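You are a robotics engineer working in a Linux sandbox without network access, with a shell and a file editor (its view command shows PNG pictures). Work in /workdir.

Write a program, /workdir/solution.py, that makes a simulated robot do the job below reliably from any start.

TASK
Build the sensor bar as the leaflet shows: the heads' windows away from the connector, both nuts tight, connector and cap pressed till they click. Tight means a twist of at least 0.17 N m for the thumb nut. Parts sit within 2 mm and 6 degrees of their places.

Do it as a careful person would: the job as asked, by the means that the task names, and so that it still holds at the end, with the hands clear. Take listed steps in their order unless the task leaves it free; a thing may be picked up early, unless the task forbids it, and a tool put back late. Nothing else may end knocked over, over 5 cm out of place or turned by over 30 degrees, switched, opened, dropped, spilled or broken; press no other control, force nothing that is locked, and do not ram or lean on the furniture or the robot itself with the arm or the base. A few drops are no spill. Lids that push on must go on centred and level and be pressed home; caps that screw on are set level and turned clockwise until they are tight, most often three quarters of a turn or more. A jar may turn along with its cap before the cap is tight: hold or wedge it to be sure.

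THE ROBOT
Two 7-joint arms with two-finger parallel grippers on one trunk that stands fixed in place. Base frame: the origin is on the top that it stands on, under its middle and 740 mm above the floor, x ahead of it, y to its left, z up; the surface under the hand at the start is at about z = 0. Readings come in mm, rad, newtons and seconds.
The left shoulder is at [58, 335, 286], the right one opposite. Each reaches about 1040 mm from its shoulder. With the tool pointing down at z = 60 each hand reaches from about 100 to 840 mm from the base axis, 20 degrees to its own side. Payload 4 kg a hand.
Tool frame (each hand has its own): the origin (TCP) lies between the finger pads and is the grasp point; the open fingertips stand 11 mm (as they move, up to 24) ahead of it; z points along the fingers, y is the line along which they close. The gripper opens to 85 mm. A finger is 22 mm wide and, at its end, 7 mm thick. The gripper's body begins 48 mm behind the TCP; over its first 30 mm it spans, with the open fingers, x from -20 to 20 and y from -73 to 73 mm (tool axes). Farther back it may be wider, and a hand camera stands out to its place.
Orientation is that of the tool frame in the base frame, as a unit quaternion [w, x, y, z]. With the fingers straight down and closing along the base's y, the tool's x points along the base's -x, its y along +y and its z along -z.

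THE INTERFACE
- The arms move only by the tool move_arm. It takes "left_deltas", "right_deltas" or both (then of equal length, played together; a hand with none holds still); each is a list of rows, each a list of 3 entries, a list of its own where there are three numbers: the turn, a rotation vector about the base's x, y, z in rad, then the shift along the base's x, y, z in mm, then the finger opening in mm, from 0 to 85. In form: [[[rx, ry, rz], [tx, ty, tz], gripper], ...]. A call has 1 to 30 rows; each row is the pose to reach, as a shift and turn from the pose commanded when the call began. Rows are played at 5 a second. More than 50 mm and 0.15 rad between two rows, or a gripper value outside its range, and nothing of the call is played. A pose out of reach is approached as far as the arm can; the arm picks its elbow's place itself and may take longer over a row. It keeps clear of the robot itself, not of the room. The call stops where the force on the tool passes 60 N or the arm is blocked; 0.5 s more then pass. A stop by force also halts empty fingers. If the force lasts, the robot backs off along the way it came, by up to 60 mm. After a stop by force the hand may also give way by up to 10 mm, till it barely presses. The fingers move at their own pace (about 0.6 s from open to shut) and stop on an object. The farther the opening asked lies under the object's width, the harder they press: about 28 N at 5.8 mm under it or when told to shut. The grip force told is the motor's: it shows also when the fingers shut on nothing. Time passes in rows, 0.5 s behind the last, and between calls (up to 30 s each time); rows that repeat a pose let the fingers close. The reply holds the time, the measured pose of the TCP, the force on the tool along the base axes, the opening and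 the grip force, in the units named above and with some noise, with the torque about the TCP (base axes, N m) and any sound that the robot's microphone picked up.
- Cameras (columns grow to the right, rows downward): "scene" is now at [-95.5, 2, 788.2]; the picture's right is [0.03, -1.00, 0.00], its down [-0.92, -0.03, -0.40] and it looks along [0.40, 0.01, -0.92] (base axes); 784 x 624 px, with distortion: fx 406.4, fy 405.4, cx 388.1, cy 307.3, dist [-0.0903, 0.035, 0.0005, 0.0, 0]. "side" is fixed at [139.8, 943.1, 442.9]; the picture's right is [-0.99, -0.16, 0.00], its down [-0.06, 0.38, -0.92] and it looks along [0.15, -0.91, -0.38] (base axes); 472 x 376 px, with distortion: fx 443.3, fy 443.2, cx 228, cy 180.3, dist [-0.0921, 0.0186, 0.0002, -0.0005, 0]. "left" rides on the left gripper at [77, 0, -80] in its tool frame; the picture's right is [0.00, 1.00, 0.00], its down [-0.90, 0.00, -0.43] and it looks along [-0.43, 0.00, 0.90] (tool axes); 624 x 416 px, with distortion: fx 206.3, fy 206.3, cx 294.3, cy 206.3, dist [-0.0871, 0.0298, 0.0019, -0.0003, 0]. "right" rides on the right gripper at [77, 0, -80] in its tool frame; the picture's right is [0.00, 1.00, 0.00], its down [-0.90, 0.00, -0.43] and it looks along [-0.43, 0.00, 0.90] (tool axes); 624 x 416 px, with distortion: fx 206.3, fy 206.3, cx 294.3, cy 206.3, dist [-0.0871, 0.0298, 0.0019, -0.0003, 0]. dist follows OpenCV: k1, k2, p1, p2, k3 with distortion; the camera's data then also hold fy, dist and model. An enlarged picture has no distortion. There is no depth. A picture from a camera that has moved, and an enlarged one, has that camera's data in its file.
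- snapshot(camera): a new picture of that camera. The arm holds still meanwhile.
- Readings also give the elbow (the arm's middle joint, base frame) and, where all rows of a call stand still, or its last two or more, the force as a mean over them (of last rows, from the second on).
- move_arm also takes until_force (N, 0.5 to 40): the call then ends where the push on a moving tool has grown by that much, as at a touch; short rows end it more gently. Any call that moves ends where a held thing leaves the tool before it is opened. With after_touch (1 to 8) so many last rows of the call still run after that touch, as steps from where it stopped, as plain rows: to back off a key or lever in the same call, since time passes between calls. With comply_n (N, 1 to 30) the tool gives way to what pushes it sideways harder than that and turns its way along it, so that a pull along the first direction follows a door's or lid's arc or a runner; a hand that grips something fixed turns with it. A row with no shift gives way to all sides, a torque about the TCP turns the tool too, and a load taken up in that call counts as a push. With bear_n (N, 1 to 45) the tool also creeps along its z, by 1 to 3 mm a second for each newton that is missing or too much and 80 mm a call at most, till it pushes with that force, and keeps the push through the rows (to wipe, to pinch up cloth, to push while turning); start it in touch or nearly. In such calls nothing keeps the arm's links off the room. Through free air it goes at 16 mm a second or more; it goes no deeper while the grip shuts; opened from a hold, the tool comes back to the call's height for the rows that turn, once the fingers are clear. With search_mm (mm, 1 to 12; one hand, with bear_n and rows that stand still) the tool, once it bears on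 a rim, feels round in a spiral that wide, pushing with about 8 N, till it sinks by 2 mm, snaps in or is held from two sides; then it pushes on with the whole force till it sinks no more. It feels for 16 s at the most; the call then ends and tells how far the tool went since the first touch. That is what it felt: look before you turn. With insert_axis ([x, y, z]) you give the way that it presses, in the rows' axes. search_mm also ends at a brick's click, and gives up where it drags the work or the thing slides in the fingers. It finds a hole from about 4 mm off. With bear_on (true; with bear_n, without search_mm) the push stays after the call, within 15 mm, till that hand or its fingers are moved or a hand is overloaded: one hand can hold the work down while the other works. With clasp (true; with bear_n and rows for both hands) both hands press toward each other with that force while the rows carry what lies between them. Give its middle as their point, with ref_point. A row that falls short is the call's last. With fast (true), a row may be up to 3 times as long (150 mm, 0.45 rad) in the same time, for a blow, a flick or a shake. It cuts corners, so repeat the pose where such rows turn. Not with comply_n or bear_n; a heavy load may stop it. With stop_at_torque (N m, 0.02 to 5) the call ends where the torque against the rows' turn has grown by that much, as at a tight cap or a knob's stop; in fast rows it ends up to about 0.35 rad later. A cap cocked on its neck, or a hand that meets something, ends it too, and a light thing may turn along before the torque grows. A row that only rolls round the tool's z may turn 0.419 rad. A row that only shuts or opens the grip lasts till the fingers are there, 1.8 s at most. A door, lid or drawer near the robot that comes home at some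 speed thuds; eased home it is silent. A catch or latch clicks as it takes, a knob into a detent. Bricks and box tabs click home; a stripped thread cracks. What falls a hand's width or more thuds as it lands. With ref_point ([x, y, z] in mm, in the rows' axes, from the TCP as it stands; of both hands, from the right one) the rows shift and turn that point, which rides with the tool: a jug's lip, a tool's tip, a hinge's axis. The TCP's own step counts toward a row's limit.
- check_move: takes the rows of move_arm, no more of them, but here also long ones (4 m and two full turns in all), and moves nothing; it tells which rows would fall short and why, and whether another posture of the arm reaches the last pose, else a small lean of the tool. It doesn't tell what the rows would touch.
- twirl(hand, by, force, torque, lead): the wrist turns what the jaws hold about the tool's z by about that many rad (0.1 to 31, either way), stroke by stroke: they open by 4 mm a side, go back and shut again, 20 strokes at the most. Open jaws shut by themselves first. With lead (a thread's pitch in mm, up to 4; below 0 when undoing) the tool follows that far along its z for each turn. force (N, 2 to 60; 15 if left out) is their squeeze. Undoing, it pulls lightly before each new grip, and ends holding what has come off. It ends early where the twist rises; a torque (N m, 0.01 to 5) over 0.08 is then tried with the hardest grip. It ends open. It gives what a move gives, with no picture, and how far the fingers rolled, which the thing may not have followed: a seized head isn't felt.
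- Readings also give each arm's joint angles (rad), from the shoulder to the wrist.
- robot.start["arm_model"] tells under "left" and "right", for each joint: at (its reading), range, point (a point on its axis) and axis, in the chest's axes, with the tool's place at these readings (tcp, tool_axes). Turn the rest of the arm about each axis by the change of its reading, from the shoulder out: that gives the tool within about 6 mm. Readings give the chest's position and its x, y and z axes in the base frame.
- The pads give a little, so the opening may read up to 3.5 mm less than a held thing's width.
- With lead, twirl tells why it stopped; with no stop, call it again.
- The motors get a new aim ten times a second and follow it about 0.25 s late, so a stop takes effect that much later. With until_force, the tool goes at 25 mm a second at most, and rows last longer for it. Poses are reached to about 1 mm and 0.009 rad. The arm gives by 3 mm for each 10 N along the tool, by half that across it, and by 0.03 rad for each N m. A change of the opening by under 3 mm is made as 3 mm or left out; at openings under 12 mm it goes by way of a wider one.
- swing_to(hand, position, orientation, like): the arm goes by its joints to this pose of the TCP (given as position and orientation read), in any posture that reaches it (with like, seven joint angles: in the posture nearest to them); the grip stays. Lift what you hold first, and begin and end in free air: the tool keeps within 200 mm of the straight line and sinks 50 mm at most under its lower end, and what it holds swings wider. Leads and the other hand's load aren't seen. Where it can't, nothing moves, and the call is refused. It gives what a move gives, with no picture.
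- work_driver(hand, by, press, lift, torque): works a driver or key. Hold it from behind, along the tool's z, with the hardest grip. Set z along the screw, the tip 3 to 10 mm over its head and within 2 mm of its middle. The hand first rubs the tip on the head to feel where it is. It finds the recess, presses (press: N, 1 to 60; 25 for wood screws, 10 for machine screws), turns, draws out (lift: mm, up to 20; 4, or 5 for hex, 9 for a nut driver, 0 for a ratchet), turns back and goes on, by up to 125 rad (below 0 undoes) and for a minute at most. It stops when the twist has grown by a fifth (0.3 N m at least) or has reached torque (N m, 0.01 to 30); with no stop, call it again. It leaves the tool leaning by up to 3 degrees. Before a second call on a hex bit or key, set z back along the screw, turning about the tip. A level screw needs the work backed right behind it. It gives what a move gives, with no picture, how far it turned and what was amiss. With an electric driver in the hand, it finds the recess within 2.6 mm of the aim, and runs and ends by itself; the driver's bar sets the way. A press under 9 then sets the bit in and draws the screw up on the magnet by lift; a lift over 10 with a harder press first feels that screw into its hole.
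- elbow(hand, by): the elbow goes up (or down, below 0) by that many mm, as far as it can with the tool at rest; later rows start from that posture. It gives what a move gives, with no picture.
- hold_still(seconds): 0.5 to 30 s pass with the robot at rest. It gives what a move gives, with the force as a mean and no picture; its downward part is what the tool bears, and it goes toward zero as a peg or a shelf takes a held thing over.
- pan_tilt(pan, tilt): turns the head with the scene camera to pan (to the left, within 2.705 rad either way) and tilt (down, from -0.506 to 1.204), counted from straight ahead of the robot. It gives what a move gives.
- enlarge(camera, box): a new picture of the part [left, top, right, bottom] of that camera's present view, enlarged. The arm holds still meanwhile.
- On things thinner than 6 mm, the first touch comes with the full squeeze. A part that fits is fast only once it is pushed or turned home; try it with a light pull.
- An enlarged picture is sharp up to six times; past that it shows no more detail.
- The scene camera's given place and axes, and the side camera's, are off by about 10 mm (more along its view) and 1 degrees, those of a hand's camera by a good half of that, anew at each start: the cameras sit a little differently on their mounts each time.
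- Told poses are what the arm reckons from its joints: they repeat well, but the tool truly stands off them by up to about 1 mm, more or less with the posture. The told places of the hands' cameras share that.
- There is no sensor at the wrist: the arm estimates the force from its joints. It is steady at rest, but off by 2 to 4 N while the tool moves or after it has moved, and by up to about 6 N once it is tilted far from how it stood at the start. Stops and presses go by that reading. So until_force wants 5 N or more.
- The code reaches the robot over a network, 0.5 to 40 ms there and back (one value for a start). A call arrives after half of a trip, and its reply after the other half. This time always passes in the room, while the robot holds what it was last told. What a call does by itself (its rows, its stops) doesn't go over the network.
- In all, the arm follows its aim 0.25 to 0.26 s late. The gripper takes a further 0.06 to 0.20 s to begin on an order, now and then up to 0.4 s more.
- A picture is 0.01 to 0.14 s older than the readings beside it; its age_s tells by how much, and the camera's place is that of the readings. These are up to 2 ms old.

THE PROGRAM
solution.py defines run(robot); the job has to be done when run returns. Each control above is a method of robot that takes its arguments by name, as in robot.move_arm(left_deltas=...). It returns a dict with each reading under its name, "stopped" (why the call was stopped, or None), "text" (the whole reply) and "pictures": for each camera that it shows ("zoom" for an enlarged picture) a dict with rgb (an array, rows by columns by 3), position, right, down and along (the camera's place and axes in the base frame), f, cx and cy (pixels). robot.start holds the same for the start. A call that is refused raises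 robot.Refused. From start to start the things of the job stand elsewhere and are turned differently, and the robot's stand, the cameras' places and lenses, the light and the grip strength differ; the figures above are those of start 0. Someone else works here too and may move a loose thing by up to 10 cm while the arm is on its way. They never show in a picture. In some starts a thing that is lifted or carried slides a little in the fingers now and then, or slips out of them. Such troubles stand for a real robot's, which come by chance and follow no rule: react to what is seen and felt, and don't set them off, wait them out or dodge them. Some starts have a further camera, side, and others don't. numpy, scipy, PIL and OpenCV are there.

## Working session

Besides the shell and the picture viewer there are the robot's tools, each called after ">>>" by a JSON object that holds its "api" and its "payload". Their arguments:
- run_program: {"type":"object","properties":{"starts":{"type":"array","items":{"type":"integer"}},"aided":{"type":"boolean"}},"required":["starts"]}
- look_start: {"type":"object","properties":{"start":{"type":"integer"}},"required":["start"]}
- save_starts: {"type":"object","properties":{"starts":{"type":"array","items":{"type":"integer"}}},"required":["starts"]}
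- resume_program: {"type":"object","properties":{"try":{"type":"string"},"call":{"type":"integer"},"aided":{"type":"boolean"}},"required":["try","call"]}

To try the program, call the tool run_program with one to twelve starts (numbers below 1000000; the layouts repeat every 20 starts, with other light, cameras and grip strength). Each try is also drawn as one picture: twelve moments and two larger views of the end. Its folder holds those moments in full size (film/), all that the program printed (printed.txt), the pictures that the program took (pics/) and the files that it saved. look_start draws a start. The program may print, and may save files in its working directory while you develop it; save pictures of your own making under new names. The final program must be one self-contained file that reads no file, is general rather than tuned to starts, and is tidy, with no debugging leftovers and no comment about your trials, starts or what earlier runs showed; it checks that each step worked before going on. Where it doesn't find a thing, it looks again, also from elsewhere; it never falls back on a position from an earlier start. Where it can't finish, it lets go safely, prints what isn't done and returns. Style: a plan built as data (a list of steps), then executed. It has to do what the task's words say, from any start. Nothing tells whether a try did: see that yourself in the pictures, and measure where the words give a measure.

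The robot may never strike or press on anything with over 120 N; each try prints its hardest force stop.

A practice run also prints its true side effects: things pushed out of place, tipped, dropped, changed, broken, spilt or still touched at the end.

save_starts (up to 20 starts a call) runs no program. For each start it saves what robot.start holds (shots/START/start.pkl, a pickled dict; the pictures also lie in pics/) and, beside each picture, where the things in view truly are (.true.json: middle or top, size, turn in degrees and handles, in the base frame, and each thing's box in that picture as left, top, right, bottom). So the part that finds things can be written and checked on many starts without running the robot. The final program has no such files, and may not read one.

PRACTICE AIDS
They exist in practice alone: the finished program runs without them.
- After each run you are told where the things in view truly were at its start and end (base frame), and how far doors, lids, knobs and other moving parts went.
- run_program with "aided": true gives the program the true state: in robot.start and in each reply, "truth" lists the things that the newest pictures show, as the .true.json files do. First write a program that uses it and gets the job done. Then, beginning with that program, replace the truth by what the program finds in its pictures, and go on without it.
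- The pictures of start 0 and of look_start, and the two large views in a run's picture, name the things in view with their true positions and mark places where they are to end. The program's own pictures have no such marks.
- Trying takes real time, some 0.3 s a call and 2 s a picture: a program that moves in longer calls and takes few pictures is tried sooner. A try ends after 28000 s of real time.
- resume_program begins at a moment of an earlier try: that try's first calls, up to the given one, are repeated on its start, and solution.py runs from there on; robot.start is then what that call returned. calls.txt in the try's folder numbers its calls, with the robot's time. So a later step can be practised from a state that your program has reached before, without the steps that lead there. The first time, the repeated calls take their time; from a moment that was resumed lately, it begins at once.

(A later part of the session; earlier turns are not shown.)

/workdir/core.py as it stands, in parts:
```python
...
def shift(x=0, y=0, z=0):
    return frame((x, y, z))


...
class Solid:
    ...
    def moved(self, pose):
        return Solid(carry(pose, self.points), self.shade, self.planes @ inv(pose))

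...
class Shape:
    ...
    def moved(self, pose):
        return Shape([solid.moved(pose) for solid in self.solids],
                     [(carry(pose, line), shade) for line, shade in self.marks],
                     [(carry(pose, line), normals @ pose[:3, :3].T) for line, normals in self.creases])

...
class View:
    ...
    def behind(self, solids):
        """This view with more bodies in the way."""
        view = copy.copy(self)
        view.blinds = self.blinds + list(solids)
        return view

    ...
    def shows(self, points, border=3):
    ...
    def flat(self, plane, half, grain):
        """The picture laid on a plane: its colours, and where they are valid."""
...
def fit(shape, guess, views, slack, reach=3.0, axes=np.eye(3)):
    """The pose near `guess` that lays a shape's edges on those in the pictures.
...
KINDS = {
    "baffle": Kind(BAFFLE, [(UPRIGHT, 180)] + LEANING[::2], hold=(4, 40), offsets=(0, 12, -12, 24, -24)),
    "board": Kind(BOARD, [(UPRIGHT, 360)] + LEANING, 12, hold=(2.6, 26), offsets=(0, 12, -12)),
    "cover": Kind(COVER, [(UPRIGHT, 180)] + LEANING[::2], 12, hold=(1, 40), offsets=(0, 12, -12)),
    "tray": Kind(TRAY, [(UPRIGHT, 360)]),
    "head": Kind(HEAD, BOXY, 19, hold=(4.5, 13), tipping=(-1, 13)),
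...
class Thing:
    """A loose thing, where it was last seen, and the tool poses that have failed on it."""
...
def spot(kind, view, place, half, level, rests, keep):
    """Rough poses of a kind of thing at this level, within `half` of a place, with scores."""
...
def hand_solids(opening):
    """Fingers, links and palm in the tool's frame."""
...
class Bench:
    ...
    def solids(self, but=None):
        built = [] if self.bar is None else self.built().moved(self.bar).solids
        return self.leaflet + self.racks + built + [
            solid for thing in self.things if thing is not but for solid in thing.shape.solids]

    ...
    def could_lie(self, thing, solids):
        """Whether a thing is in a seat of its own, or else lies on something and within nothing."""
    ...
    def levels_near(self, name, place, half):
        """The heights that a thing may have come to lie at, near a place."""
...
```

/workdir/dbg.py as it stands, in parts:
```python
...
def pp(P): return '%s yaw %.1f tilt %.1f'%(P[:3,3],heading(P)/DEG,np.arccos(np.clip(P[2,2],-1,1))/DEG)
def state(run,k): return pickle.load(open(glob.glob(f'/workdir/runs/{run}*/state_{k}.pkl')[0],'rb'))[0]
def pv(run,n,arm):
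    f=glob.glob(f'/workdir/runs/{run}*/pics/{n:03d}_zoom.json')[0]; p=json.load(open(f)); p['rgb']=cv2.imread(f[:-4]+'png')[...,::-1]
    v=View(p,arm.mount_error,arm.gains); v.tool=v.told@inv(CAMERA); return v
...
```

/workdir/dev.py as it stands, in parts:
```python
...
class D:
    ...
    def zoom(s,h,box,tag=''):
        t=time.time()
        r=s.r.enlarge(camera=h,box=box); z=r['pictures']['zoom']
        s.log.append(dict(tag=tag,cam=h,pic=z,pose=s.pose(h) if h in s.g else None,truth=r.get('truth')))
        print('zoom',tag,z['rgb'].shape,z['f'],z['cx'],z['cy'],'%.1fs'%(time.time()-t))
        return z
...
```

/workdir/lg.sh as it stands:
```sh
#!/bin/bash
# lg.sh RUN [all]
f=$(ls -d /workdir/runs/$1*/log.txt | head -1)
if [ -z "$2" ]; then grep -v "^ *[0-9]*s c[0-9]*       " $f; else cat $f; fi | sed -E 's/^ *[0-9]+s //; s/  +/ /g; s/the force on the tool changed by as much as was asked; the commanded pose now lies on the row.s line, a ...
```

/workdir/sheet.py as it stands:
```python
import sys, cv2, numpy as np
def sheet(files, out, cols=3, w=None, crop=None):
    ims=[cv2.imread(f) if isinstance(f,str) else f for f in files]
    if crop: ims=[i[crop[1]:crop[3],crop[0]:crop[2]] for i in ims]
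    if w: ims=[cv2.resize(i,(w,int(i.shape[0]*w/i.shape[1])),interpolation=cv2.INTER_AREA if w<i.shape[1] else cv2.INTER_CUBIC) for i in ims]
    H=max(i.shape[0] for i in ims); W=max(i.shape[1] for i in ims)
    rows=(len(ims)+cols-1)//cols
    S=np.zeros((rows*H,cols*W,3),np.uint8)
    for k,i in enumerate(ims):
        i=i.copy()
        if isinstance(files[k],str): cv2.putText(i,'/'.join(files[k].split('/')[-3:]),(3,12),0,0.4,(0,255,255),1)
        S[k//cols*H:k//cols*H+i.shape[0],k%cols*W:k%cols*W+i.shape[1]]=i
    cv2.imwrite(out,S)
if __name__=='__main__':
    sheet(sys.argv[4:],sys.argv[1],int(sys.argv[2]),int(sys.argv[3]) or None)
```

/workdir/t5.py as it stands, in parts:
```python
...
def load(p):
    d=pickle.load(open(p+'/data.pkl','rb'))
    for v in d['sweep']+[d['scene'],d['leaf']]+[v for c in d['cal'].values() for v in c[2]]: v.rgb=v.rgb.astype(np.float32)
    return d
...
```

>>> {"api": "run_program", "payload": {"starts": [207,208,210,201,212,213]}}

```text
start 207: the program ran to its end; ended at 1689 s after 782 calls; force stops 0; side effects: none; picture: runs/030_start207/film.png
truly, at the start (base frame, mm): circuit board middle [241.0, 78.0, 17.0], turned -64.0 degrees; light baffle middle [434.0, 130.0, 12.0], turned -41.0 degrees; cover plate middle [167.0, 48.0, 16.0], turned -64.0 degrees; sensor head middle [247.0, -441.0, 24.0], turned -90.0 degrees; red lens middle [176.0, -424.0, 8.0], turned -127.0 degrees; sensor head middle [247.0, -491.0, 24.0], turned -90.0 degrees; green lens middle [420.0, -203.0, 8.0], turned 100.0 degrees; sensor head middle [247.0, -541.0, 24.0], turned -90.0 degrees; yellow lens middle [438.0, -455.0, 8.0], turned -112.0 degrees; sensor head middle [246.0, -591.0, 24.0], turned -90.0 degrees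; purple lens middle [232.0, -726.0, 8.0], turned 21.0 degrees; thumb nut middle [170.0, -477.0, 7.0], turned -135.0 degrees; thumb nut middle [161.0, -309.0, 7.0], turned -115.0 degrees; round connector middle [523.0, -533.0, 10.0], turned -70.0 degrees; connector cap middle [466.0, -573.0, 7.0], turned 90.0 degrees; plate rest middle [203.0, 65.0, 6.0], turned -64.0 degrees
truly, at the end (base frame, mm): circuit board middle [315.0, -249.0, 24.0], turned -90.0 degrees; light baffle middle [315.0, -234.0, 33.0], turned -90.0 degrees; cover plate middle [315.0, -234.0, 49.0], turned -90.0 degrees; sensor head middle [315.0, -256.0, 31.0], turned -90.0 degrees; red lens middle [316.0, -180.0, 48.0], turned 57.0 degrees; sensor head middle [315.0, -220.0, 31.0], turned -90.0 degrees; green lens middle [316.0, -216.0, 48.0], turned 93.0 degrees; sensor head middle [316.0, -292.0, 31.0], turned -90.0 degrees; yellow lens middle [316.0, -252.0, 48.0], turned 71.0 degrees; sensor head middle [315.0, -184.0, 31.0], turned -90.0 degrees; purple lens middle [316.0, -288.0, 48.0], turned 161.0 degrees; thumb nut middle [315.0, -152.0, 60.0], turned -22.0 degrees; thumb nut middle [316.0, -316.0, 60.0], turned -101.0 degrees; round connector middle [316.0, -344.0, 26.0], turned -169.0 degrees; connector cap middle [316.0, -344.0, 37.0], turned -179.0 degrees
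Trouble with the yellow lens: the yellow lens doesn't go in.
The sensor bar is built.

start 208: the program ran to its end; ended at 458 s after 235 calls; force stops 0; side effects: none; picture: runs/030_start208/film.png
truly, at the start (base frame, mm): circuit board middle [294.0, 276.0, 17.0], turned -111.0 degrees; light baffle middle [463.0, 169.0, 12.0], turned 154.0 degrees; cover plate middle [220.0, 309.0, 16.0], turned -111.0 degrees; sensor head middle [250.0, -314.0, 24.0], turned -88.0 degrees; red lens middle [222.0, -232.0, 8.0], turned -137.0 degrees; sensor head middle [252.0, -364.0, 24.0], turned -88.0 degrees; green lens middle [462.0, -136.0, 8.0], turned 31.0 degrees; sensor head middle [254.0, -414.0, 24.0], turned -88.0 degrees; yellow lens middle [185.0, -471.0, 8.0], turned 24.0 degrees; sensor head middle [256.0, -464.0, 24.0], turned -88.0 degrees; purple lens middle [389.0, -182.0, 8.0], turned -67.0 degrees; thumb nut middle [167.0, -47.0, 7.0], turned 38.0 degrees; thumb nut middle [436.0, -476.0, 7.0], turned 84.0 degrees; round connector middle [188.0, -147.0, 10.0], turned 167.0 degrees; connector cap middle [442.0, -356.0, 7.0], turned 75.0 degrees; leaflet middle [622.0, -149.0, 133.0], turned -99.0 degrees
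truly, at the end (base frame, mm): circuit board middle [315.0, -50.0, 24.0], turned -90.0 degrees; light baffle middle [463.0, 169.0, 12.0], turned 154.0 degrees; cover plate middle [220.0, 309.0, 16.0], turned -111.0 degrees; sensor head middle [250.0, -314.0, 24.0], turned -88.0 degrees; red lens middle [222.0, -232.0, 8.0], turned -137.0 degrees; sensor head middle [315.0, 15.0, 31.0], turned -90.0 degrees; green lens middle [462.0, -136.0, 8.0], turned 31.0 degrees; sensor head middle [458.0, -214.0, 5.0], turned -91.0 degrees; yellow lens middle [185.0, -471.0, 8.0], turned 24.0 degrees; sensor head middle [256.0, -464.0, 24.0], turned -88.0 degrees; purple lens middle [389.0, -182.0, 8.0], turned -67.0 degrees; thumb nut middle [167.0, -47.0, 7.0], turned 38.0 degrees; thumb nut middle [436.0, -476.0, 7.0], turned 84.0 degrees; round connector middle [188.0, -147.0, 10.0], turned 167.0 degrees; connector cap middle [442.0, -356.0, 7.0], turned 75.0 degrees
Trouble with the head: the head has slipped out of the fingers.
Trouble with the head: the head isn't where it was.
Trouble with the head: no hand can get at the head.
Trouble with the head: no hand can get at the head.
Trouble with the head: no hand can get at the head.
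Trouble with the head: no hand can get at the head.
Trouble with the head: no hand can get at the head.
Trouble with the head: no hand can get at the head.
Giving up: the head has failed 8 times.
Not fitted: head, head, head, connector, baffle, red lens, green lens, yellow lens, purple lens, cover, nut, nut, cap.

start 210: the program ran to its end; ended at 2042 s after 867 calls; force stops 0; side effects: none; picture: runs/030_start210/film.png
truly, at the start (base frame, mm): circuit board middle [358.0, 359.0, 17.0], turned -63.0 degrees; light baffle middle [553.0, 392.0, 12.0], turned 94.0 degrees; cover plate middle [284.0, 327.0, 16.0], turned -63.0 degrees; sensor head middle [259.0, -187.0, 24.0], turned -89.0 degrees; red lens middle [319.0, -429.0, 8.0], turned 54.0 degrees; sensor head middle [260.0, -237.0, 24.0], turned -89.0 degrees; green lens middle [449.0, -328.0, 8.0], turned 150.0 degrees; sensor head middle [261.0, -287.0, 24.0], turned -89.0 degrees; yellow lens middle [446.0, -190.0, 8.0], turned -46.0 degrees; sensor head middle [262.0, -337.0, 24.0], turned -89.0 degrees; purple lens middle [431.0, -64.0, 8.0], turned 162.0 degrees; thumb nut middle [207.0, -41.0, 7.0], turned 89.0 degrees; thumb nut middle [203.0, -117.0, 7.0], turned 53.0 degrees; round connector middle [365.0, -73.0, 10.0], turned -94.0 degrees; connector cap middle [171.0, -184.0, 7.0], turned -93.0 degrees; leaflet middle [626.0, 52.0, 133.0], turned -84.0 degrees
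truly, at the end (base frame, mm): circuit board middle [315.0, 50.0, 24.0], turned -90.0 degrees; light baffle middle [553.0, 392.0, 12.0], turned 94.0 degrees; cover plate middle [284.0, 327.0, 16.0], turned -63.0 degrees; sensor head middle [315.0, 7.0, 31.0], turned -90.0 degrees; red lens middle [319.0, -429.0, 8.0], turned 54.0 degrees; sensor head middle [315.0, 43.0, 31.0], turned -90.0 degrees; green lens middle [449.0, -328.0, 8.0], turned 150.0 degrees; sensor head middle [315.0, 79.0, 31.0], turned -90.0 degrees; yellow lens middle [446.0, -190.0, 8.0], turned -46.0 degrees; sensor head middle [315.0, 115.0, 31.0], turned -90.0 degrees; purple lens middle [431.0, -64.0, 8.0], turned 162.0 degrees; thumb nut middle [169.0, -105.0, 7.0], turned 73.0 degrees; thumb nut middle [203.0, -117.0, 7.0], turned 53.0 degrees; round connector middle [181.0, 93.0, 9.0], turned -88.0 degrees; connector cap middle [171.0, -184.0, 7.0], turned -93.0 degrees
Trouble with the connector: the connector isn't where it was.
Trouble with the connector: the fingers have missed the connector.
Trouble with the connector: the connector isn't where it was.
Trouble with the connector: the connector isn't where it was.
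Trouble with the connector: the connector isn't where it was.
Trouble with the connector: the connector isn't where it was.
Trouble with the connector: the connector isn't where it was.
Trouble with the connector: the connector isn't where it was.
Giving up: the connector has failed 8 times.
Not fitted: connector, baffle, red lens, green lens, yellow lens, purple lens, cover, nut, nut, cap.

start 201: the program ran to its end; ended at 1528 s after 745 calls; force stops 0; side effects: none; picture: runs/030_start201/film.png
truly, at the start (base frame, mm): circuit board middle [317.0, 358.0, 17.0], turned -110.0 degrees; light baffle middle [507.0, 415.0, 12.0], turned -166.0 degrees; cover plate middle [243.0, 389.0, 16.0], turned -110.0 degrees; sensor head middle [180.0, -170.0, 24.0], turned -98.0 degrees; red lens middle [397.0, -53.0, 8.0], turned -117.0 degrees; sensor head middle [172.0, -220.0, 24.0], turned -98.0 degrees; green lens middle [169.0, -77.0, 8.0], turned 89.0 degrees; sensor head middle [165.0, -269.0, 24.0], turned -98.0 degrees; yellow lens middle [469.0, -350.0, 8.0], turned -18.0 degrees; sensor head middle [158.0, -318.0, 24.0], turned -98.0 degrees; purple lens middle [328.0, -436.0, 8.0], turned -130.0 degrees; thumb nut middle [213.0, 92.0, 7.0], turned -139.0 degrees; thumb nut middle [435.0, 57.0, 7.0], turned 10.0 degrees; round connector middle [415.0, -1.0, 10.0], turned -125.0 degrees; connector cap middle [447.0, -240.0, 7.0], turned -8.0 degrees; leaflet middle [598.0, -64.0, 133.0], turned -98.0 degrees
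truly, at the end (base frame, mm): circuit board middle [315.0, 50.0, 24.0], turned -90.0 degrees; light baffle middle [316.0, 65.0, 33.0], turned -90.0 degrees; cover plate middle [316.0, 65.0, 49.0], turned 90.0 degrees; sensor head middle [315.0, 79.0, 31.0], turned -90.0 degrees; red lens middle [316.0, 119.0, 48.0], turned 119.0 degrees; sensor head middle [315.0, 7.0, 31.0], turned -90.0 degrees; green lens middle [315.0, 83.0, 48.0], turned 134.0 degrees; sensor head middle [315.0, 43.0, 31.0], turned -90.0 degrees; yellow lens middle [315.0, 47.0, 48.0], turned -52.0 degrees; sensor head middle [316.0, 115.0, 31.0], turned -90.0 degrees; purple lens middle [315.0, 11.0, 48.0], turned -30.0 degrees; thumb nut middle [315.0, -17.0, 60.0], turned -71.0 degrees; thumb nut middle [315.0, 147.0, 60.0], turned 165.0 degrees; round connector middle [315.0, -45.0, 26.0], turned 56.0 degrees; connector cap middle [315.0, -45.0, 37.0], turned -54.0 degrees
Trouble with the connector: the connector isn't where it was.
Trouble with the yellow lens: the yellow lens doesn't go in.
The sensor bar is built.

start 212: the program ran to its end; ended at 1316 s after 630 calls; force stops 0; side effects: none; picture: runs/030_start212/film.png
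truly, at the start (base frame, mm): circuit board middle [285.0, 425.0, 17.0], turned -75.0 degrees; light baffle middle [463.0, 507.0, 12.0], turned 131.0 degrees; cover plate middle [206.0, 409.0, 16.0], turned -75.0 degrees; sensor head middle [257.0, -51.0, 24.0], turned -93.0 degrees; red lens middle [192.0, 57.0, 8.0], turned -62.0 degrees; sensor head middle [254.0, -101.0, 24.0], turned -93.0 degrees; green lens middle [195.0, -258.0, 8.0], turned -4.0 degrees; sensor head middle [251.0, -150.0, 24.0], turned -93.0 degrees; yellow lens middle [158.0, -39.0, 8.0], turned 129.0 degrees; sensor head middle [249.0, -200.0, 24.0], turned -93.0 degrees; purple lens middle [370.0, 157.0, 8.0], turned 42.0 degrees; thumb nut middle [432.0, -324.0, 7.0], turned -142.0 degrees; thumb nut middle [257.0, 102.0, 7.0], turned 153.0 degrees; round connector middle [578.0, -139.0, 10.0], turned -31.0 degrees; connector cap middle [456.0, -99.0, 7.0], turned 172.0 degrees; small parts rack middle [313.0, -129.0, 10.0], turned -93.0 degrees
truly, at the end (base frame, mm): circuit board middle [315.0, 150.0, 24.0], turned -90.0 degrees; light baffle middle [315.0, 165.0, 33.0], turned 90.0 degrees; cover plate middle [315.0, 165.0, 49.0], turned -90.0 degrees; sensor head middle [315.0, 143.0, 31.0], turned -90.0 degrees; red lens middle [316.0, 219.0, 48.0], turned 23.0 degrees; sensor head middle [315.0, 107.0, 31.0], turned -90.0 degrees; green lens middle [315.0, 183.0, 48.0], turned 91.0 degrees; sensor head middle [315.0, 215.0, 31.0], turned -90.0 degrees; yellow lens middle [315.0, 147.0, 48.0], turned -18.0 degrees; sensor head middle [315.0, 179.0, 31.0], turned -90.0 degrees; purple lens middle [315.0, 111.0, 48.0], turned 119.0 degrees; thumb nut middle [315.0, 83.0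, 60.0], turned 143.0 degrees; thumb nut middle [315.0, 247.0, 60.0], turned 29.0 degrees; round connector middle [315.0, 55.0, 26.0], turned -80.0 degrees; connector cap middle [315.0, 55.0, 37.0], turned 165.0 degrees
The sensor bar is built.

start 213: the program ran to its end; ended at 919 s after 582 calls; force stops 0; side effects: none; picture: runs/030_start213/film.png
truly, at the start (base frame, mm): circuit board middle [259.0, 274.0, 17.0], turned -58.0 degrees; light baffle middle [462.0, 255.0, 12.0], turned 85.0 degrees; cover plate middle [189.0, 236.0, 16.0], turned -58.0 degrees; sensor head middle [303.0, -277.0, 24.0], turned -103.0 degrees; red lens middle [483.0, -421.0, 8.0], turned 78.0 degrees; sensor head middle [292.0, -326.0, 24.0], turned -103.0 degrees; green lens middle [168.0, -248.0, 8.0], turned 83.0 degrees; sensor head middle [281.0, -375.0, 24.0], turned -103.0 degrees; yellow lens middle [353.0, -518.0, 8.0], turned -76.0 degrees; sensor head middle [270.0, -423.0, 24.0], turned -103.0 degrees; purple lens middle [191.0, -487.0, 8.0], turned -70.0 degrees; thumb nut middle [420.0, 32.0, 7.0], turned 40.0 degrees; thumb nut middle [448.0, -188.0, 7.0], turned -116.0 degrees; round connector middle [489.0, -541.0, 10.0], turned -179.0 degrees; connector cap middle [271.0, -531.0, 7.0], turned 40.0 degrees; bar base middle [315.0, -50.0, 34.0], turned -90.0 degrees
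truly, at the end (base frame, mm): circuit board middle [315.0, -50.0, 24.0], turned -90.0 degrees; light baffle middle [181.0, -64.0, 12.0], turned 90.0 degrees; cover plate middle [189.0, 236.0, 16.0], turned -58.0 degrees; sensor head middle [315.0, 15.0, 31.0], turned -90.0 degrees; red lens middle [483.0, -421.0, 8.0], turned 78.0 degrees; sensor head middle [316.0, -57.0, 31.0], turned -90.0 degrees; green lens middle [168.0, -248.0, 8.0], turned 83.0 degrees; sensor head middle [315.0, -21.0, 31.0], turned -90.0 degrees; yellow lens middle [353.0, -518.0, 8.0], turned -76.0 degrees; sensor head middle [316.0, -93.0, 31.0], turned -90.0 degrees; purple lens middle [191.0, -487.0, 8.0], turned -70.0 degrees; thumb nut middle [420.0, 32.0, 7.0], turned 40.0 degrees; thumb nut middle [448.0, -188.0, 7.0], turned -116.0 degrees; round connector middle [316.0, -145.0, 27.0], turned 146.0 degrees; connector cap middle [271.0, -531.0, 7.0], turned 40.0 degrees
Trouble with the baffle: the bar isn't seen.
Trouble with the baffle: the bar isn't seen.
Trouble with the baffle: the bar isn't seen.
Trouble with the baffle: the bar isn't seen.
Trouble with the baffle: the bar isn't seen.
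Trouble with the baffle: the bar isn't seen.
Trouble with the baffle: the bar isn't seen.
Trouble with the baffle: the bar isn't seen.
Giving up: the baffle has failed 8 times.
Not fitted: baffle, red lens, green lens, yellow lens, purple lens, cover, nut, nut, cap.
```

```bash
cd /workdir; ./lg.sh 030_start208 all | awk '/STEP 2/{p=1} p' | grep -v "evidence\|update tray\|search tray" | head -90 | cut -c1-170
```

```text
c146 STEP 2 head
c147 swing_to right [ 386.8 -249.2 140. ] F [0.2 0.3 0.8] op 23.2 t 315.0 
c148 swing_to right [ 273.9 -433.5 131. ] F [1. 0.3 0. ] op 23.2 t 318.9 
c149 update head 1.05 [ 256.45 -463.86 19. ] yaw -87.7 tilt 0.0
c149 update yellow lens 0.54 [ 183.34 -471.22 0. ] yaw 2.1 tilt 0.0
c149 update head 0.96 [ 254.5 -413.76 19. ] yaw -85.2 tilt 0.0
c150 search head [ 254.17 -414.46 19. ] yaw -88.1 tilt 0.0
c150 update head 1.67 [ 254.17 -414.46 19. ] yaw -88.1 tilt 0.0
c150 fit 47 refine score 0.85 sup 1.67 [-0.07 0.08 0.08] [ 0.04 -0.05 0.02]
c150 fit 48 refine score 0.85 sup 1.66 [ 0.31 -0.13 0.35] [ 0.04 -1.01 0.01]
c151 move_arm right [ 274.1 -433.6 130.9] F [1. 0.4 0. ] op 23.2 t 322.3 
c152 swing_to right [ 254.1 -426.2 153.9] F [1. 2.2 0.4] op 23.2 t 323.9 
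c154 move_arm right {'until_force': 12} [ 254. -424.9 82.6] F [-0.1 1.5 3. ] op 23.2 t 327.5 
c155 fit 49 refine score 0.86 sup 1.56 [0.16 0.44 0.13] [ 0.05 -0.01 0.33]
c155 fit 50 refine score 0.82 sup 1.43 [ 0.23 5.25 -4.93] [ 1.9 -1.53 -0.19]
c156 move_arm right {'until_force': 8} [ 254.6 -421.3 70.8] F [1. 1.1 1.4] op 22.8 t 329.0 
c157 move_arm right {'until_force': 8} [ 254. -415.4 49.2] F [-0.7 0. 1.9] op 23.2 t 330.9 
c158 move_arm right [ 254.4 -415.7 49.4] F [-0.7 1.5 2. ] op 13.2 t 332.1 
c159 move_arm right [ 254.9 -415.4 64.5] F [-0.5 1.1 -0.8] op 13.2 t 333.2 
c159 take head right [ 254.24 -416.74 49.98] yaw -88.1 tilt 165.0 w 13.0 op 23.0 cost -5.0
c160 move_arm right [ 254.8 -416.4 74.3] F [-0.2 2.6 -0.3] op 13.2 t 334.9 
c161 swing_to right [ 349.3 -494.3 75. ] F [ 1.4 -0.1 0.5] op 12.7 t 336.5 
c162 swing_to right [ 419.8 -576.5 70.6] F [-2.3 1.4 0.3] op 12.7 t 338.2 
c163 fit 51 measure_load score 0.88 sup 1.35 [-0.45 -0.39 0.58] [-0.58 -0. -0. ]
c163 measure_load [ -6.46 0.45 -29.88] yaw -180.0 tilt 15.6
c164 move_arm right {'until_force': 8} [ 420. -575.7 39.5] F [1.5 1.9 0.7] op 12.7 t 340.3 
c165 move_arm right {'until_force': 5} [ 420.5 -575.6 30.5] F [-0.3 2.6 3.2] op 12.7 t 342.2 
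c166 move_arm right [ 420.4 -575.4 29. ] F [-0.5 1.9 0.1] op 22.8 t 343.5 
c167 move_arm right [ 420.3 -583.5 58.1] F [-0.1 0.1 0.7] op 22.8 t 344.9 
c168 move_arm right [ 420.7 -583.6 118.3] F [0.4 0.9 0.9] op 22.8 t 346.0 
c169 swing_to right [ 419.6 -602.2 116.6] F [0.9 0. 0.9] op 22.8 t 347.5 
c170 update nut 0.86 [ 435.08 -475.86 0. ] yaw 0.8 tilt 0.0
c170 update head 1.01 [ 420. -574.24 0. ] yaw -90.0 tilt 0.0
c171 search head [ 420.31 -573.53 0. ] yaw -90.0 tilt 0.0
c171 update head 1.81 [ 420.31 -573.53 0. ] yaw -90.0 tilt 0.0
c171 fit 57 refine score 0.89 sup 1.81 [0.01 0.17 0.18] [0.02 0. 0.09]
c171 fit 58 refine score 0.90 sup 1.88 [-0.21 5.92 -8.79] [ 5.33 -0.06 0.05]
c172 move_arm right [ 419.8 -601.9 116.9] F [0.9 0.3 0.9] op 22.8 t 351.2 
c173 swing_to right [ 419.8 -573.6 133.8] F [ 0.6 -0.2 -0.5] op 22.8 t 352.1 
c175 move_arm right {'until_force': 12} [ 420.1 -573.2 62.5] F [-0.5 -0.3 -0.5] op 22.8 t 355.7 
c176 fit 59 refine score 0.91 sup 1.87 [-0.23 -0.19 0.26] [-0.01 0.01 0.08]
c176 fit 60 refine score 0.91 sup 1.87 [-0.02 4.54 -6.26] [ 5.19 -1.29 -0.69]
c177 move_arm right {'until_force': 8} [ 420.1 -573.6 50.4] F [ 0.1 -0.6 1.4] op 22.8 t 357.1 
c178 move_arm right {'until_force': 8} [ 420.6 -573.2 28.6] F [0.1 0.5 0.8] op 22.8 t 359.1 
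c179 move_arm right [ 420.6 -573.2 28.7] F [0.1 0.4 1.2] op 13.2 t 360.4 
c180 move_arm right [ 420.6 -573.6 43.5] F [ 0.1 -0.8 -0.9] op 13.2 t 361.5 
c180 take head right [ 420.31 -573.53 28.96] yaw -90.0 tilt 180.0 w 13.0 op 23.0 cost -8.9
c181 move_arm right [ 420.4 -572.7 62.5] F [-2.4 -1. -1.2] op 12.7 t 362.7 
c182 swing_to right [ 469.4 -455.8 93.2] F [ 0.5 -1.8 -0.4] op 12.7 t 364.2 
c183 swing_to right [ 481.4 -330.2 93.5] F [-0.1 -1.8 -0.2] op 12.7 t 365.9 
c184 swing_to right [ 456.7 -209.8 73.1] F [-0.5 -0.8 0.5] op 0.0 t 367.7 stopped (right hand): the held thing left the tool; the commanded pose is now the measured one 
c184 !! line_up the head has slipped out of the fingers
c184 !! put_in the head has slipped out of the fingers
c184 TROUBLE head the head has slipped out of the fingers
c184 == saved t184
c184 RECOVER True
c185 move_arm right [ 456.7 -209.9 73.1] F [-0.6 -0.8 0.5] op 8.0 t 368.9 
c186 move_arm right {'until_force': 15} [ 456.8 -209.6 129.8] F [ 0.3 0.6 -0.8] op 8.0 t 371.8 
c186 STEP 2 head
c187 swing_to right [ 456.5 -284.1 179.8] F [-0.7 1.2 -0.2] op 8.0 t 373.2 
c188 search head [ 394.46 -197.41 25. ] yaw 109.7 tilt 180.0; [ 296.95 -125.5 25.5 ] yaw 90.7 tilt 90.0
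c189 swing_to right [ 414. -216.7 122. ] F [-0.4 -1.5 0.2] op 8.0 t 382.4 
c190 update green lens 0.63 [ 461.97 -135.07 0. ] yaw 1.8 tilt 0.0
c190 update purple lens 0.61 [ 388.97 -181.8 0. ] yaw -0.2 tilt 0.0
c190 update head 0.55 [ 394.46 -197.41 25. ] yaw 109.7 tilt 180.0
c191 search head [ 400.92 -187.56 25.5 ] yaw 16.6 tilt 90.0
c191 update head 0.51 [ 400.92 -187.56 25.5 ] yaw 16.6 tilt 90.0
c191 fit 69 refine score 0.48 sup 0.51 [-0.05 0.05 0.01] [ 0.03 -0.02 -0.12]
c191 fit 70 refine score 0.59 sup 0.62 [ 2.24 -2.27 5.78] [5.62 2.52 4.92]
c192 swing_to right [ 311.6 -144.9 127.3] F [1.7 0.4 0.5] op 8.0 t 386.9 
c193 search connector [ 201.25 -150.34 9.5 ] yaw 74.6 tilt 90.0
c193 search connector [ 201.07 -150.24 9.5 ] yaw 74.5 tilt 90.0
c193 update connector 0.00 [ 201.6 -149.75 9.5 ] yaw 74.2 tilt 90.0
c193 update red lens 0.54 [ 221.67 -231.5 0. ] yaw 0.8 tilt 0.0
c193 update purple lens 0.63 [ 388.97 -181.8 0. ] yaw -0.2 tilt 0.0
c193 update head 0.47 [ 296.95 -125.5 25.5 ] yaw 90.7 tilt 90.0
c194 search head 
c194 search head [318.03 -96.67 39. ] yaw 90.3 tilt 180.0
c194 update head 0.67 [318.03 -96.67 39. ] yaw 90.3 tilt 180.0
c194 fit 79 refine score 0.62 sup 0.67 [ 0.15 -0.35 -0.31] [-0.11 -0.06 -0.02]
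c194 fit 80 refine score 0.00 sup 0.00 [0. 0. 0.] [0. 0. 0.]
c195 move_arm right [ 311.9 -145. 127.2] F [1.7 0.4 0.6] op 22.8 t 396.4 
c196 swing_to right [317.4 -53.1 143.3] F [ 1.2 -6.5 -0.6] op 22.8 t 401.1 
c198 move_arm right {'until_force': 12} [318.5 -53.1 72.3] F [ 0.1 -5.6 -1.3] op 22.8 t 404.7 
c199 fit 81 refine score 0.29 sup 0.29 [2.34 2.27 0. ] [ 0. -0.01 -0.89]
c199 fit 82 refine score 0.46 sup 0.50 [-0.48 4.74 10.1 ] [22.12 -1.06 0.88]
c199 !! take the head isn't where it was
c199 TROUBLE head the head isn't where it was
c199 == saved t199
c199 RECOVER True
```

```bash
cd /workdir && grep -n "enlarge" runs/030_start208/calls.txt | sed -n '/^18[0-9]/p' | cut -c1-120; ls runs/030_start208/pics | grep zoom.png | tail -22 | tr '\n' ' '; python3 - <<'E'
import json,glob
for f in sorted(glob.glob('runs/030_start208/pics/*zoom.json'))[-22:]:
    p=json.load(open(f)); print(f[-13:-10],[round(x) for x in p['position']],round(p['f']),end=' | ')
E
```

```text
188:188 373.2 s enlarge
200_zoom.png 203_zoom.png 206_zoom.png 218_zoom.png 221_zoom.png 222_zoom.png 224_zoom.png 225_zoom.png 228_zoom.png 231_zoom.png 235_zoom.png 236_zoom.png 240_zoom.png 241_zoom.png 246_zoom.png 247_zoom.png 251_zoom.png 252_zoom.png 256_zoom.png 257_zoom.png 261_zoom.png 262_zoom.png 200 [420, -679, 198] 1436 | 203 [420, -651, 215] 1411 | 206 [420, -650, 143] 1177 | 218 [456, -361, 261] 370 | 221 [469, -271, 203] 198 | 222 [469, -272, 203] 1085 | 224 [366, -200, 208] 198 | 225 [366, -200, 208] 1159 | 228 [317, -32, 253] 1421 | 231 [318, -32, 182] 1175 | 235 [413, -142, 221] 204 | 236 [413, -142, 221] 1285 | 240 [414, -138, 218] 204 | 241 [414, -138, 218] 1264 | 246 [414, -138, 218] 204 | 247 [414, -138, 218] 1283 | 251 [414, -138, 218] 204 | 252 [414, -138, 218] 1283 | 256 [415, -142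, 218] 204 | 257 [415, -142, 218] 1283 | 261 [416, -142, 226] 206 | 262 [416, -142, 226] 1266 | 
```

```bash
cd /workdir && python3 sheet.py v/a.jpg 2 900 runs/030_start208/pics/{218,221,225,236}_zoom.png
```

```text
(no output)
```

View /workdir/v/a.jpg

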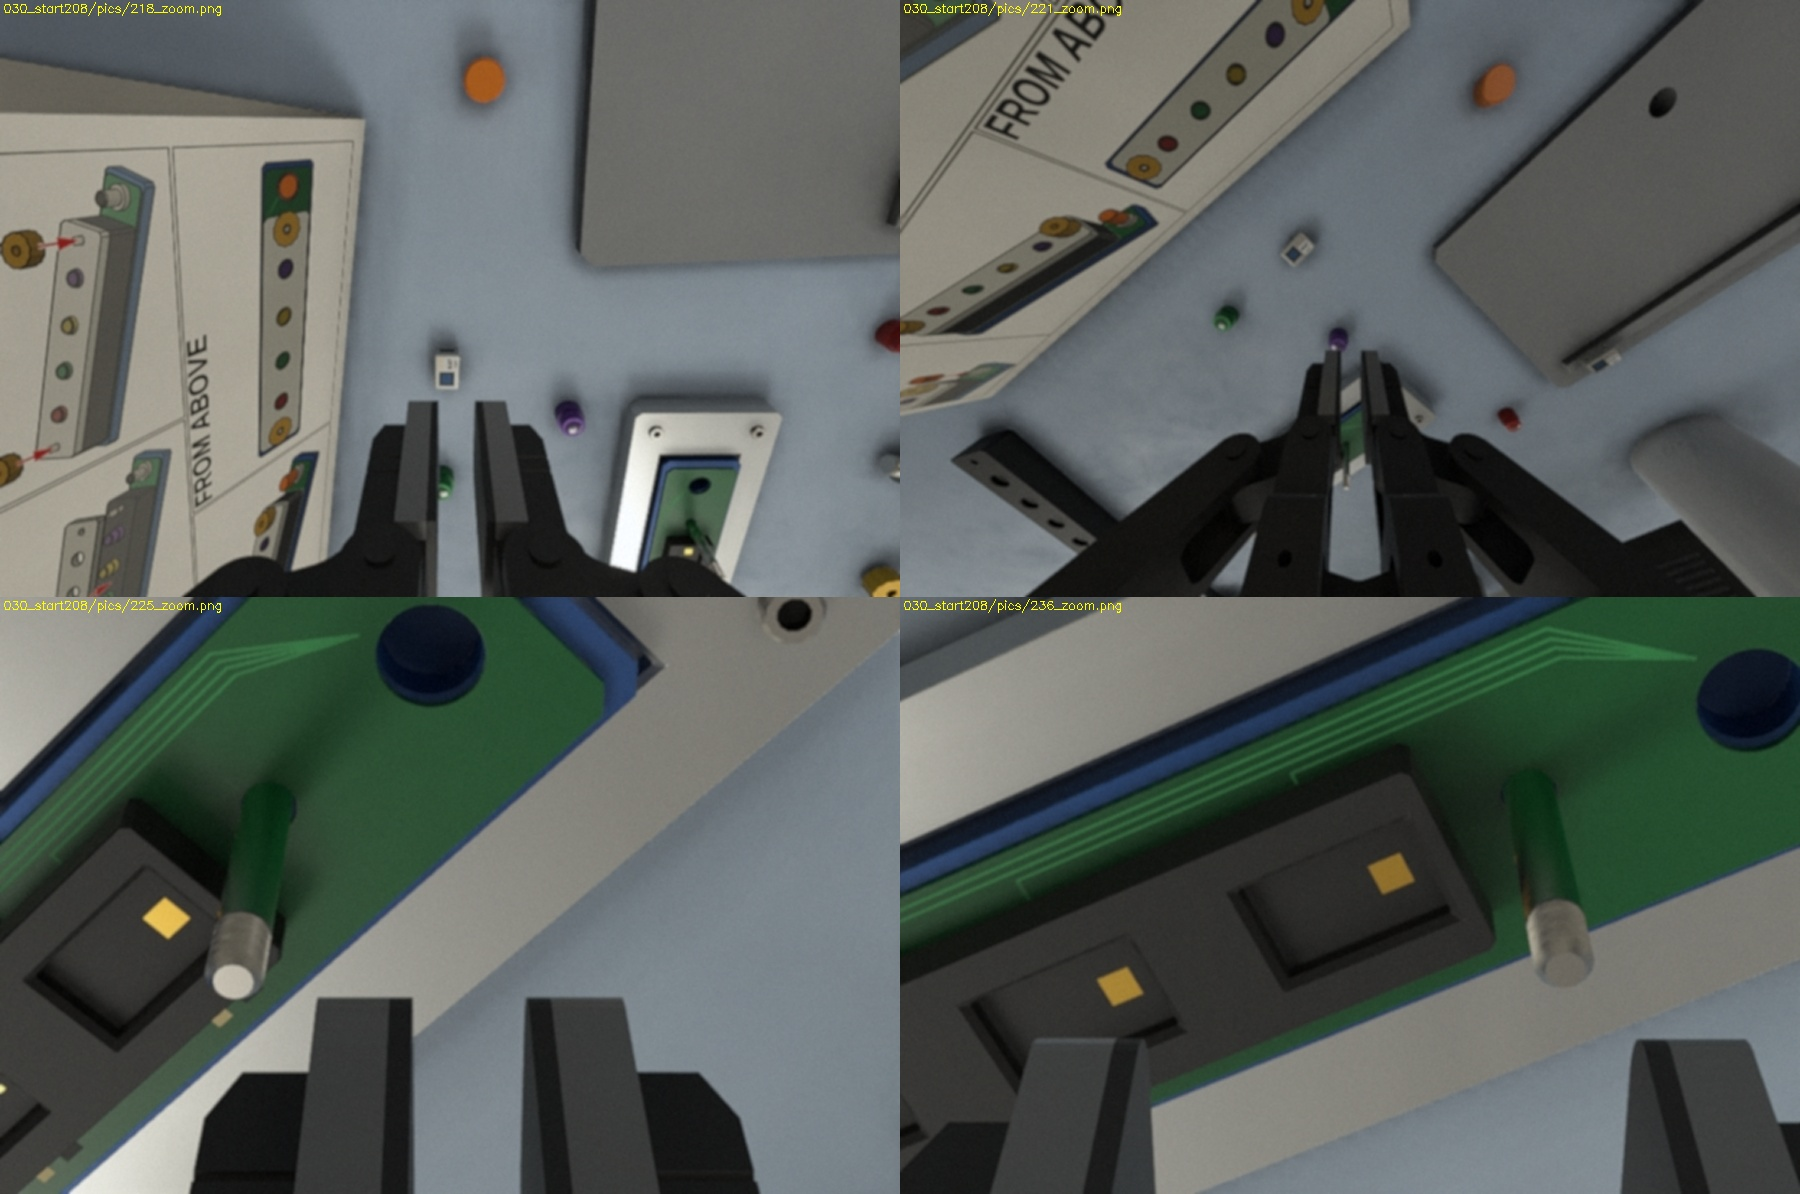

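```bash
cd /workdir && export OMP_NUM_THREADS=1 OPENBLAS_NUM_THREADS=1; cat > t33.py <<'E'
from dbg import *
b=state('030_start208','t184'); arm=b.arms[1]; arm.load=None
v=pv('030_start208',218,arm); v=v.behind([s.moved(v.tool) for s in hand_solids(8)]); place=np.array([456.7,-209.8,40])
kind=KINDS['head']; levels=b.levels_near('head',place,170); print(levels); solids=b.solids(); vb=v.behind(solids)
t=time.time()
rough=[(s,p) for l in levels for s,p in spot(kind,vb,place,(170,170),l,kind.rests,3)]; print(len(rough),time.time()-t)
rough=[(s,p) for s,p in rough if b.could_lie(Thing('head',p),solids)]
for s,p in sorted(rough,key=lambda x:-x[0])[:30]:
    f=fit(kind.shape,p,[vb],(3,3,.5,0,0,.1),2.5); print('%.2f'%s,pp(p),'fit %.2f %.2f'%(f.score,f.support))
print([ (round(s,2),pp(p)) for s,p in spot(kind,vb,(458,-214),(12,12),0,kind.rests[:1],1)], vb.shows(np.array([[458,-214,5.]])), v.shows(np.array([[458,-214,5.]])))
im=vb.flat(shift(*place[:2],5),(170,170),1); cv2.imwrite('v/a.png',np.hstack([np.clip(im[0][...,::-1],0,255),np.clip(im[0][...,::-1],0,255)*im[1][...,None]]))
E
python3 t33.py
```

```text
[0, 15, 19, 21, np.float64(26.0), 29]
104 5.634652614593506
1.01 [ 293.7 -125.8   29.5] yaw 0.0 tilt 90.0 fit 0.16 0.15
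1.01 [ 353.7 -139.3   25.5] yaw 0.0 tilt 90.0 fit 0.34 0.33
1.00 [ 293.7 -140.8   29.5] yaw 0.0 tilt 90.0 fit 0.20 0.18
0.99 [ 293.7 -148.3   29.5] yaw 0.0 tilt 90.0 fit 0.11 0.10
0.95 [ 390.87 -206.3    29.5 ] yaw 30.0 tilt 90.0 fit 0.50 0.53
0.90 [ 353.53 -167.59   25.5 ] yaw -15.0 tilt 90.0 fit 0.35 0.34
0.89 [ 458.2 -217.8   10.5] yaw 90.0 tilt 90.0 fit 0.88 0.83
0.89 [ 458.2 -217.8   10.5] yaw -90.0 tilt 90.0 fit 0.88 0.83
0.89 [ 293.7 -124.3   25.5] yaw -90.0 tilt 90.0 fit 0.49 0.42
0.87 [ 293.7 -124.3   25.5] yaw 90.0 tilt 90.0 fit 0.55 0.48
0.87 [ 395.2 -196.3   25. ] yaw 120.0 tilt 180.0 fit 0.58 0.61
0.86 [ 293.7 -134.8   25.5] yaw -90.0 tilt 90.0 fit 0.41 0.39
0.86 [ 395.2 -199.3   29. ] yaw 120.0 tilt 180.0 fit 0.59 0.62
0.86 [ 353.7 -137.8   21.5] yaw -90.0 tilt 90.0 fit 0.43 0.39
0.85 [ 293.7 -149.8   25.5] yaw -90.0 tilt 90.0 fit 0.18 0.19
0.85 [ 293.7 -134.8   25.5] yaw 90.0 tilt 90.0 fit 0.47 0.45
0.85 [ 412.2 -371.8   10.5] yaw 0.0 tilt 90.0 fit 0.38 0.38
0.84 [ 293.7 -148.3   25.5] yaw 90.0 tilt 90.0 fit 0.18 0.18
0.83 [ 462.53 -221.3    10.5 ] yaw -30.0 tilt 90.0 fit 0.75 0.81
0.83 [ 343.87 -139.09   25.5 ] yaw 15.0 tilt 90.0 fit 0.14 0.08
0.83 [ 345.37 -143.59   29.5 ] yaw 15.0 tilt 90.0 fit 0.26 0.23
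0.82 [ 353.7 -137.8   21.5] yaw 90.0 tilt 90.0 fit 0.51 0.46
0.82 [ 285.37 -131.59   31.5 ] yaw 15.0 tilt 90.0 fit 0.13 -0.08
0.82 [ 283.87 -142.09   29.5 ] yaw 15.0 tilt 90.0 fit 0.11 -0.04
0.80 [ 443.2 -358.3   29. ] yaw 135.0 tilt 180.0 fit 0.24 0.24
0.79 [ 441.16 -366.34   25.5 ] yaw 45.0 tilt 90.0 fit 0.22 0.19
0.72 [ 412.2 -371.8    6.5] yaw -90.0 tilt 90.0 fit 0.36 0.37
0.72 [ 396.7 -203.8   19. ] yaw -60.0 tilt 0.0 fit 0.34 0.39
0.72 [ 350.2 -164.8   29. ] yaw 90.0 tilt 180.0 fit 0.53 0.56
0.72 [ 395.2 -196.3   15. ] yaw -60.0 tilt 0.0 fit 0.41 0.57
[(1.08, '[ 458.  -212.6    0. ] yaw -92.6 tilt 0.0')] [ True] [ True][ WARN:0@8.006] global loadsave.cpp:1063 imwrite_ Unsupported depth image for selected encoder is fallbacked to CV_8U.
```

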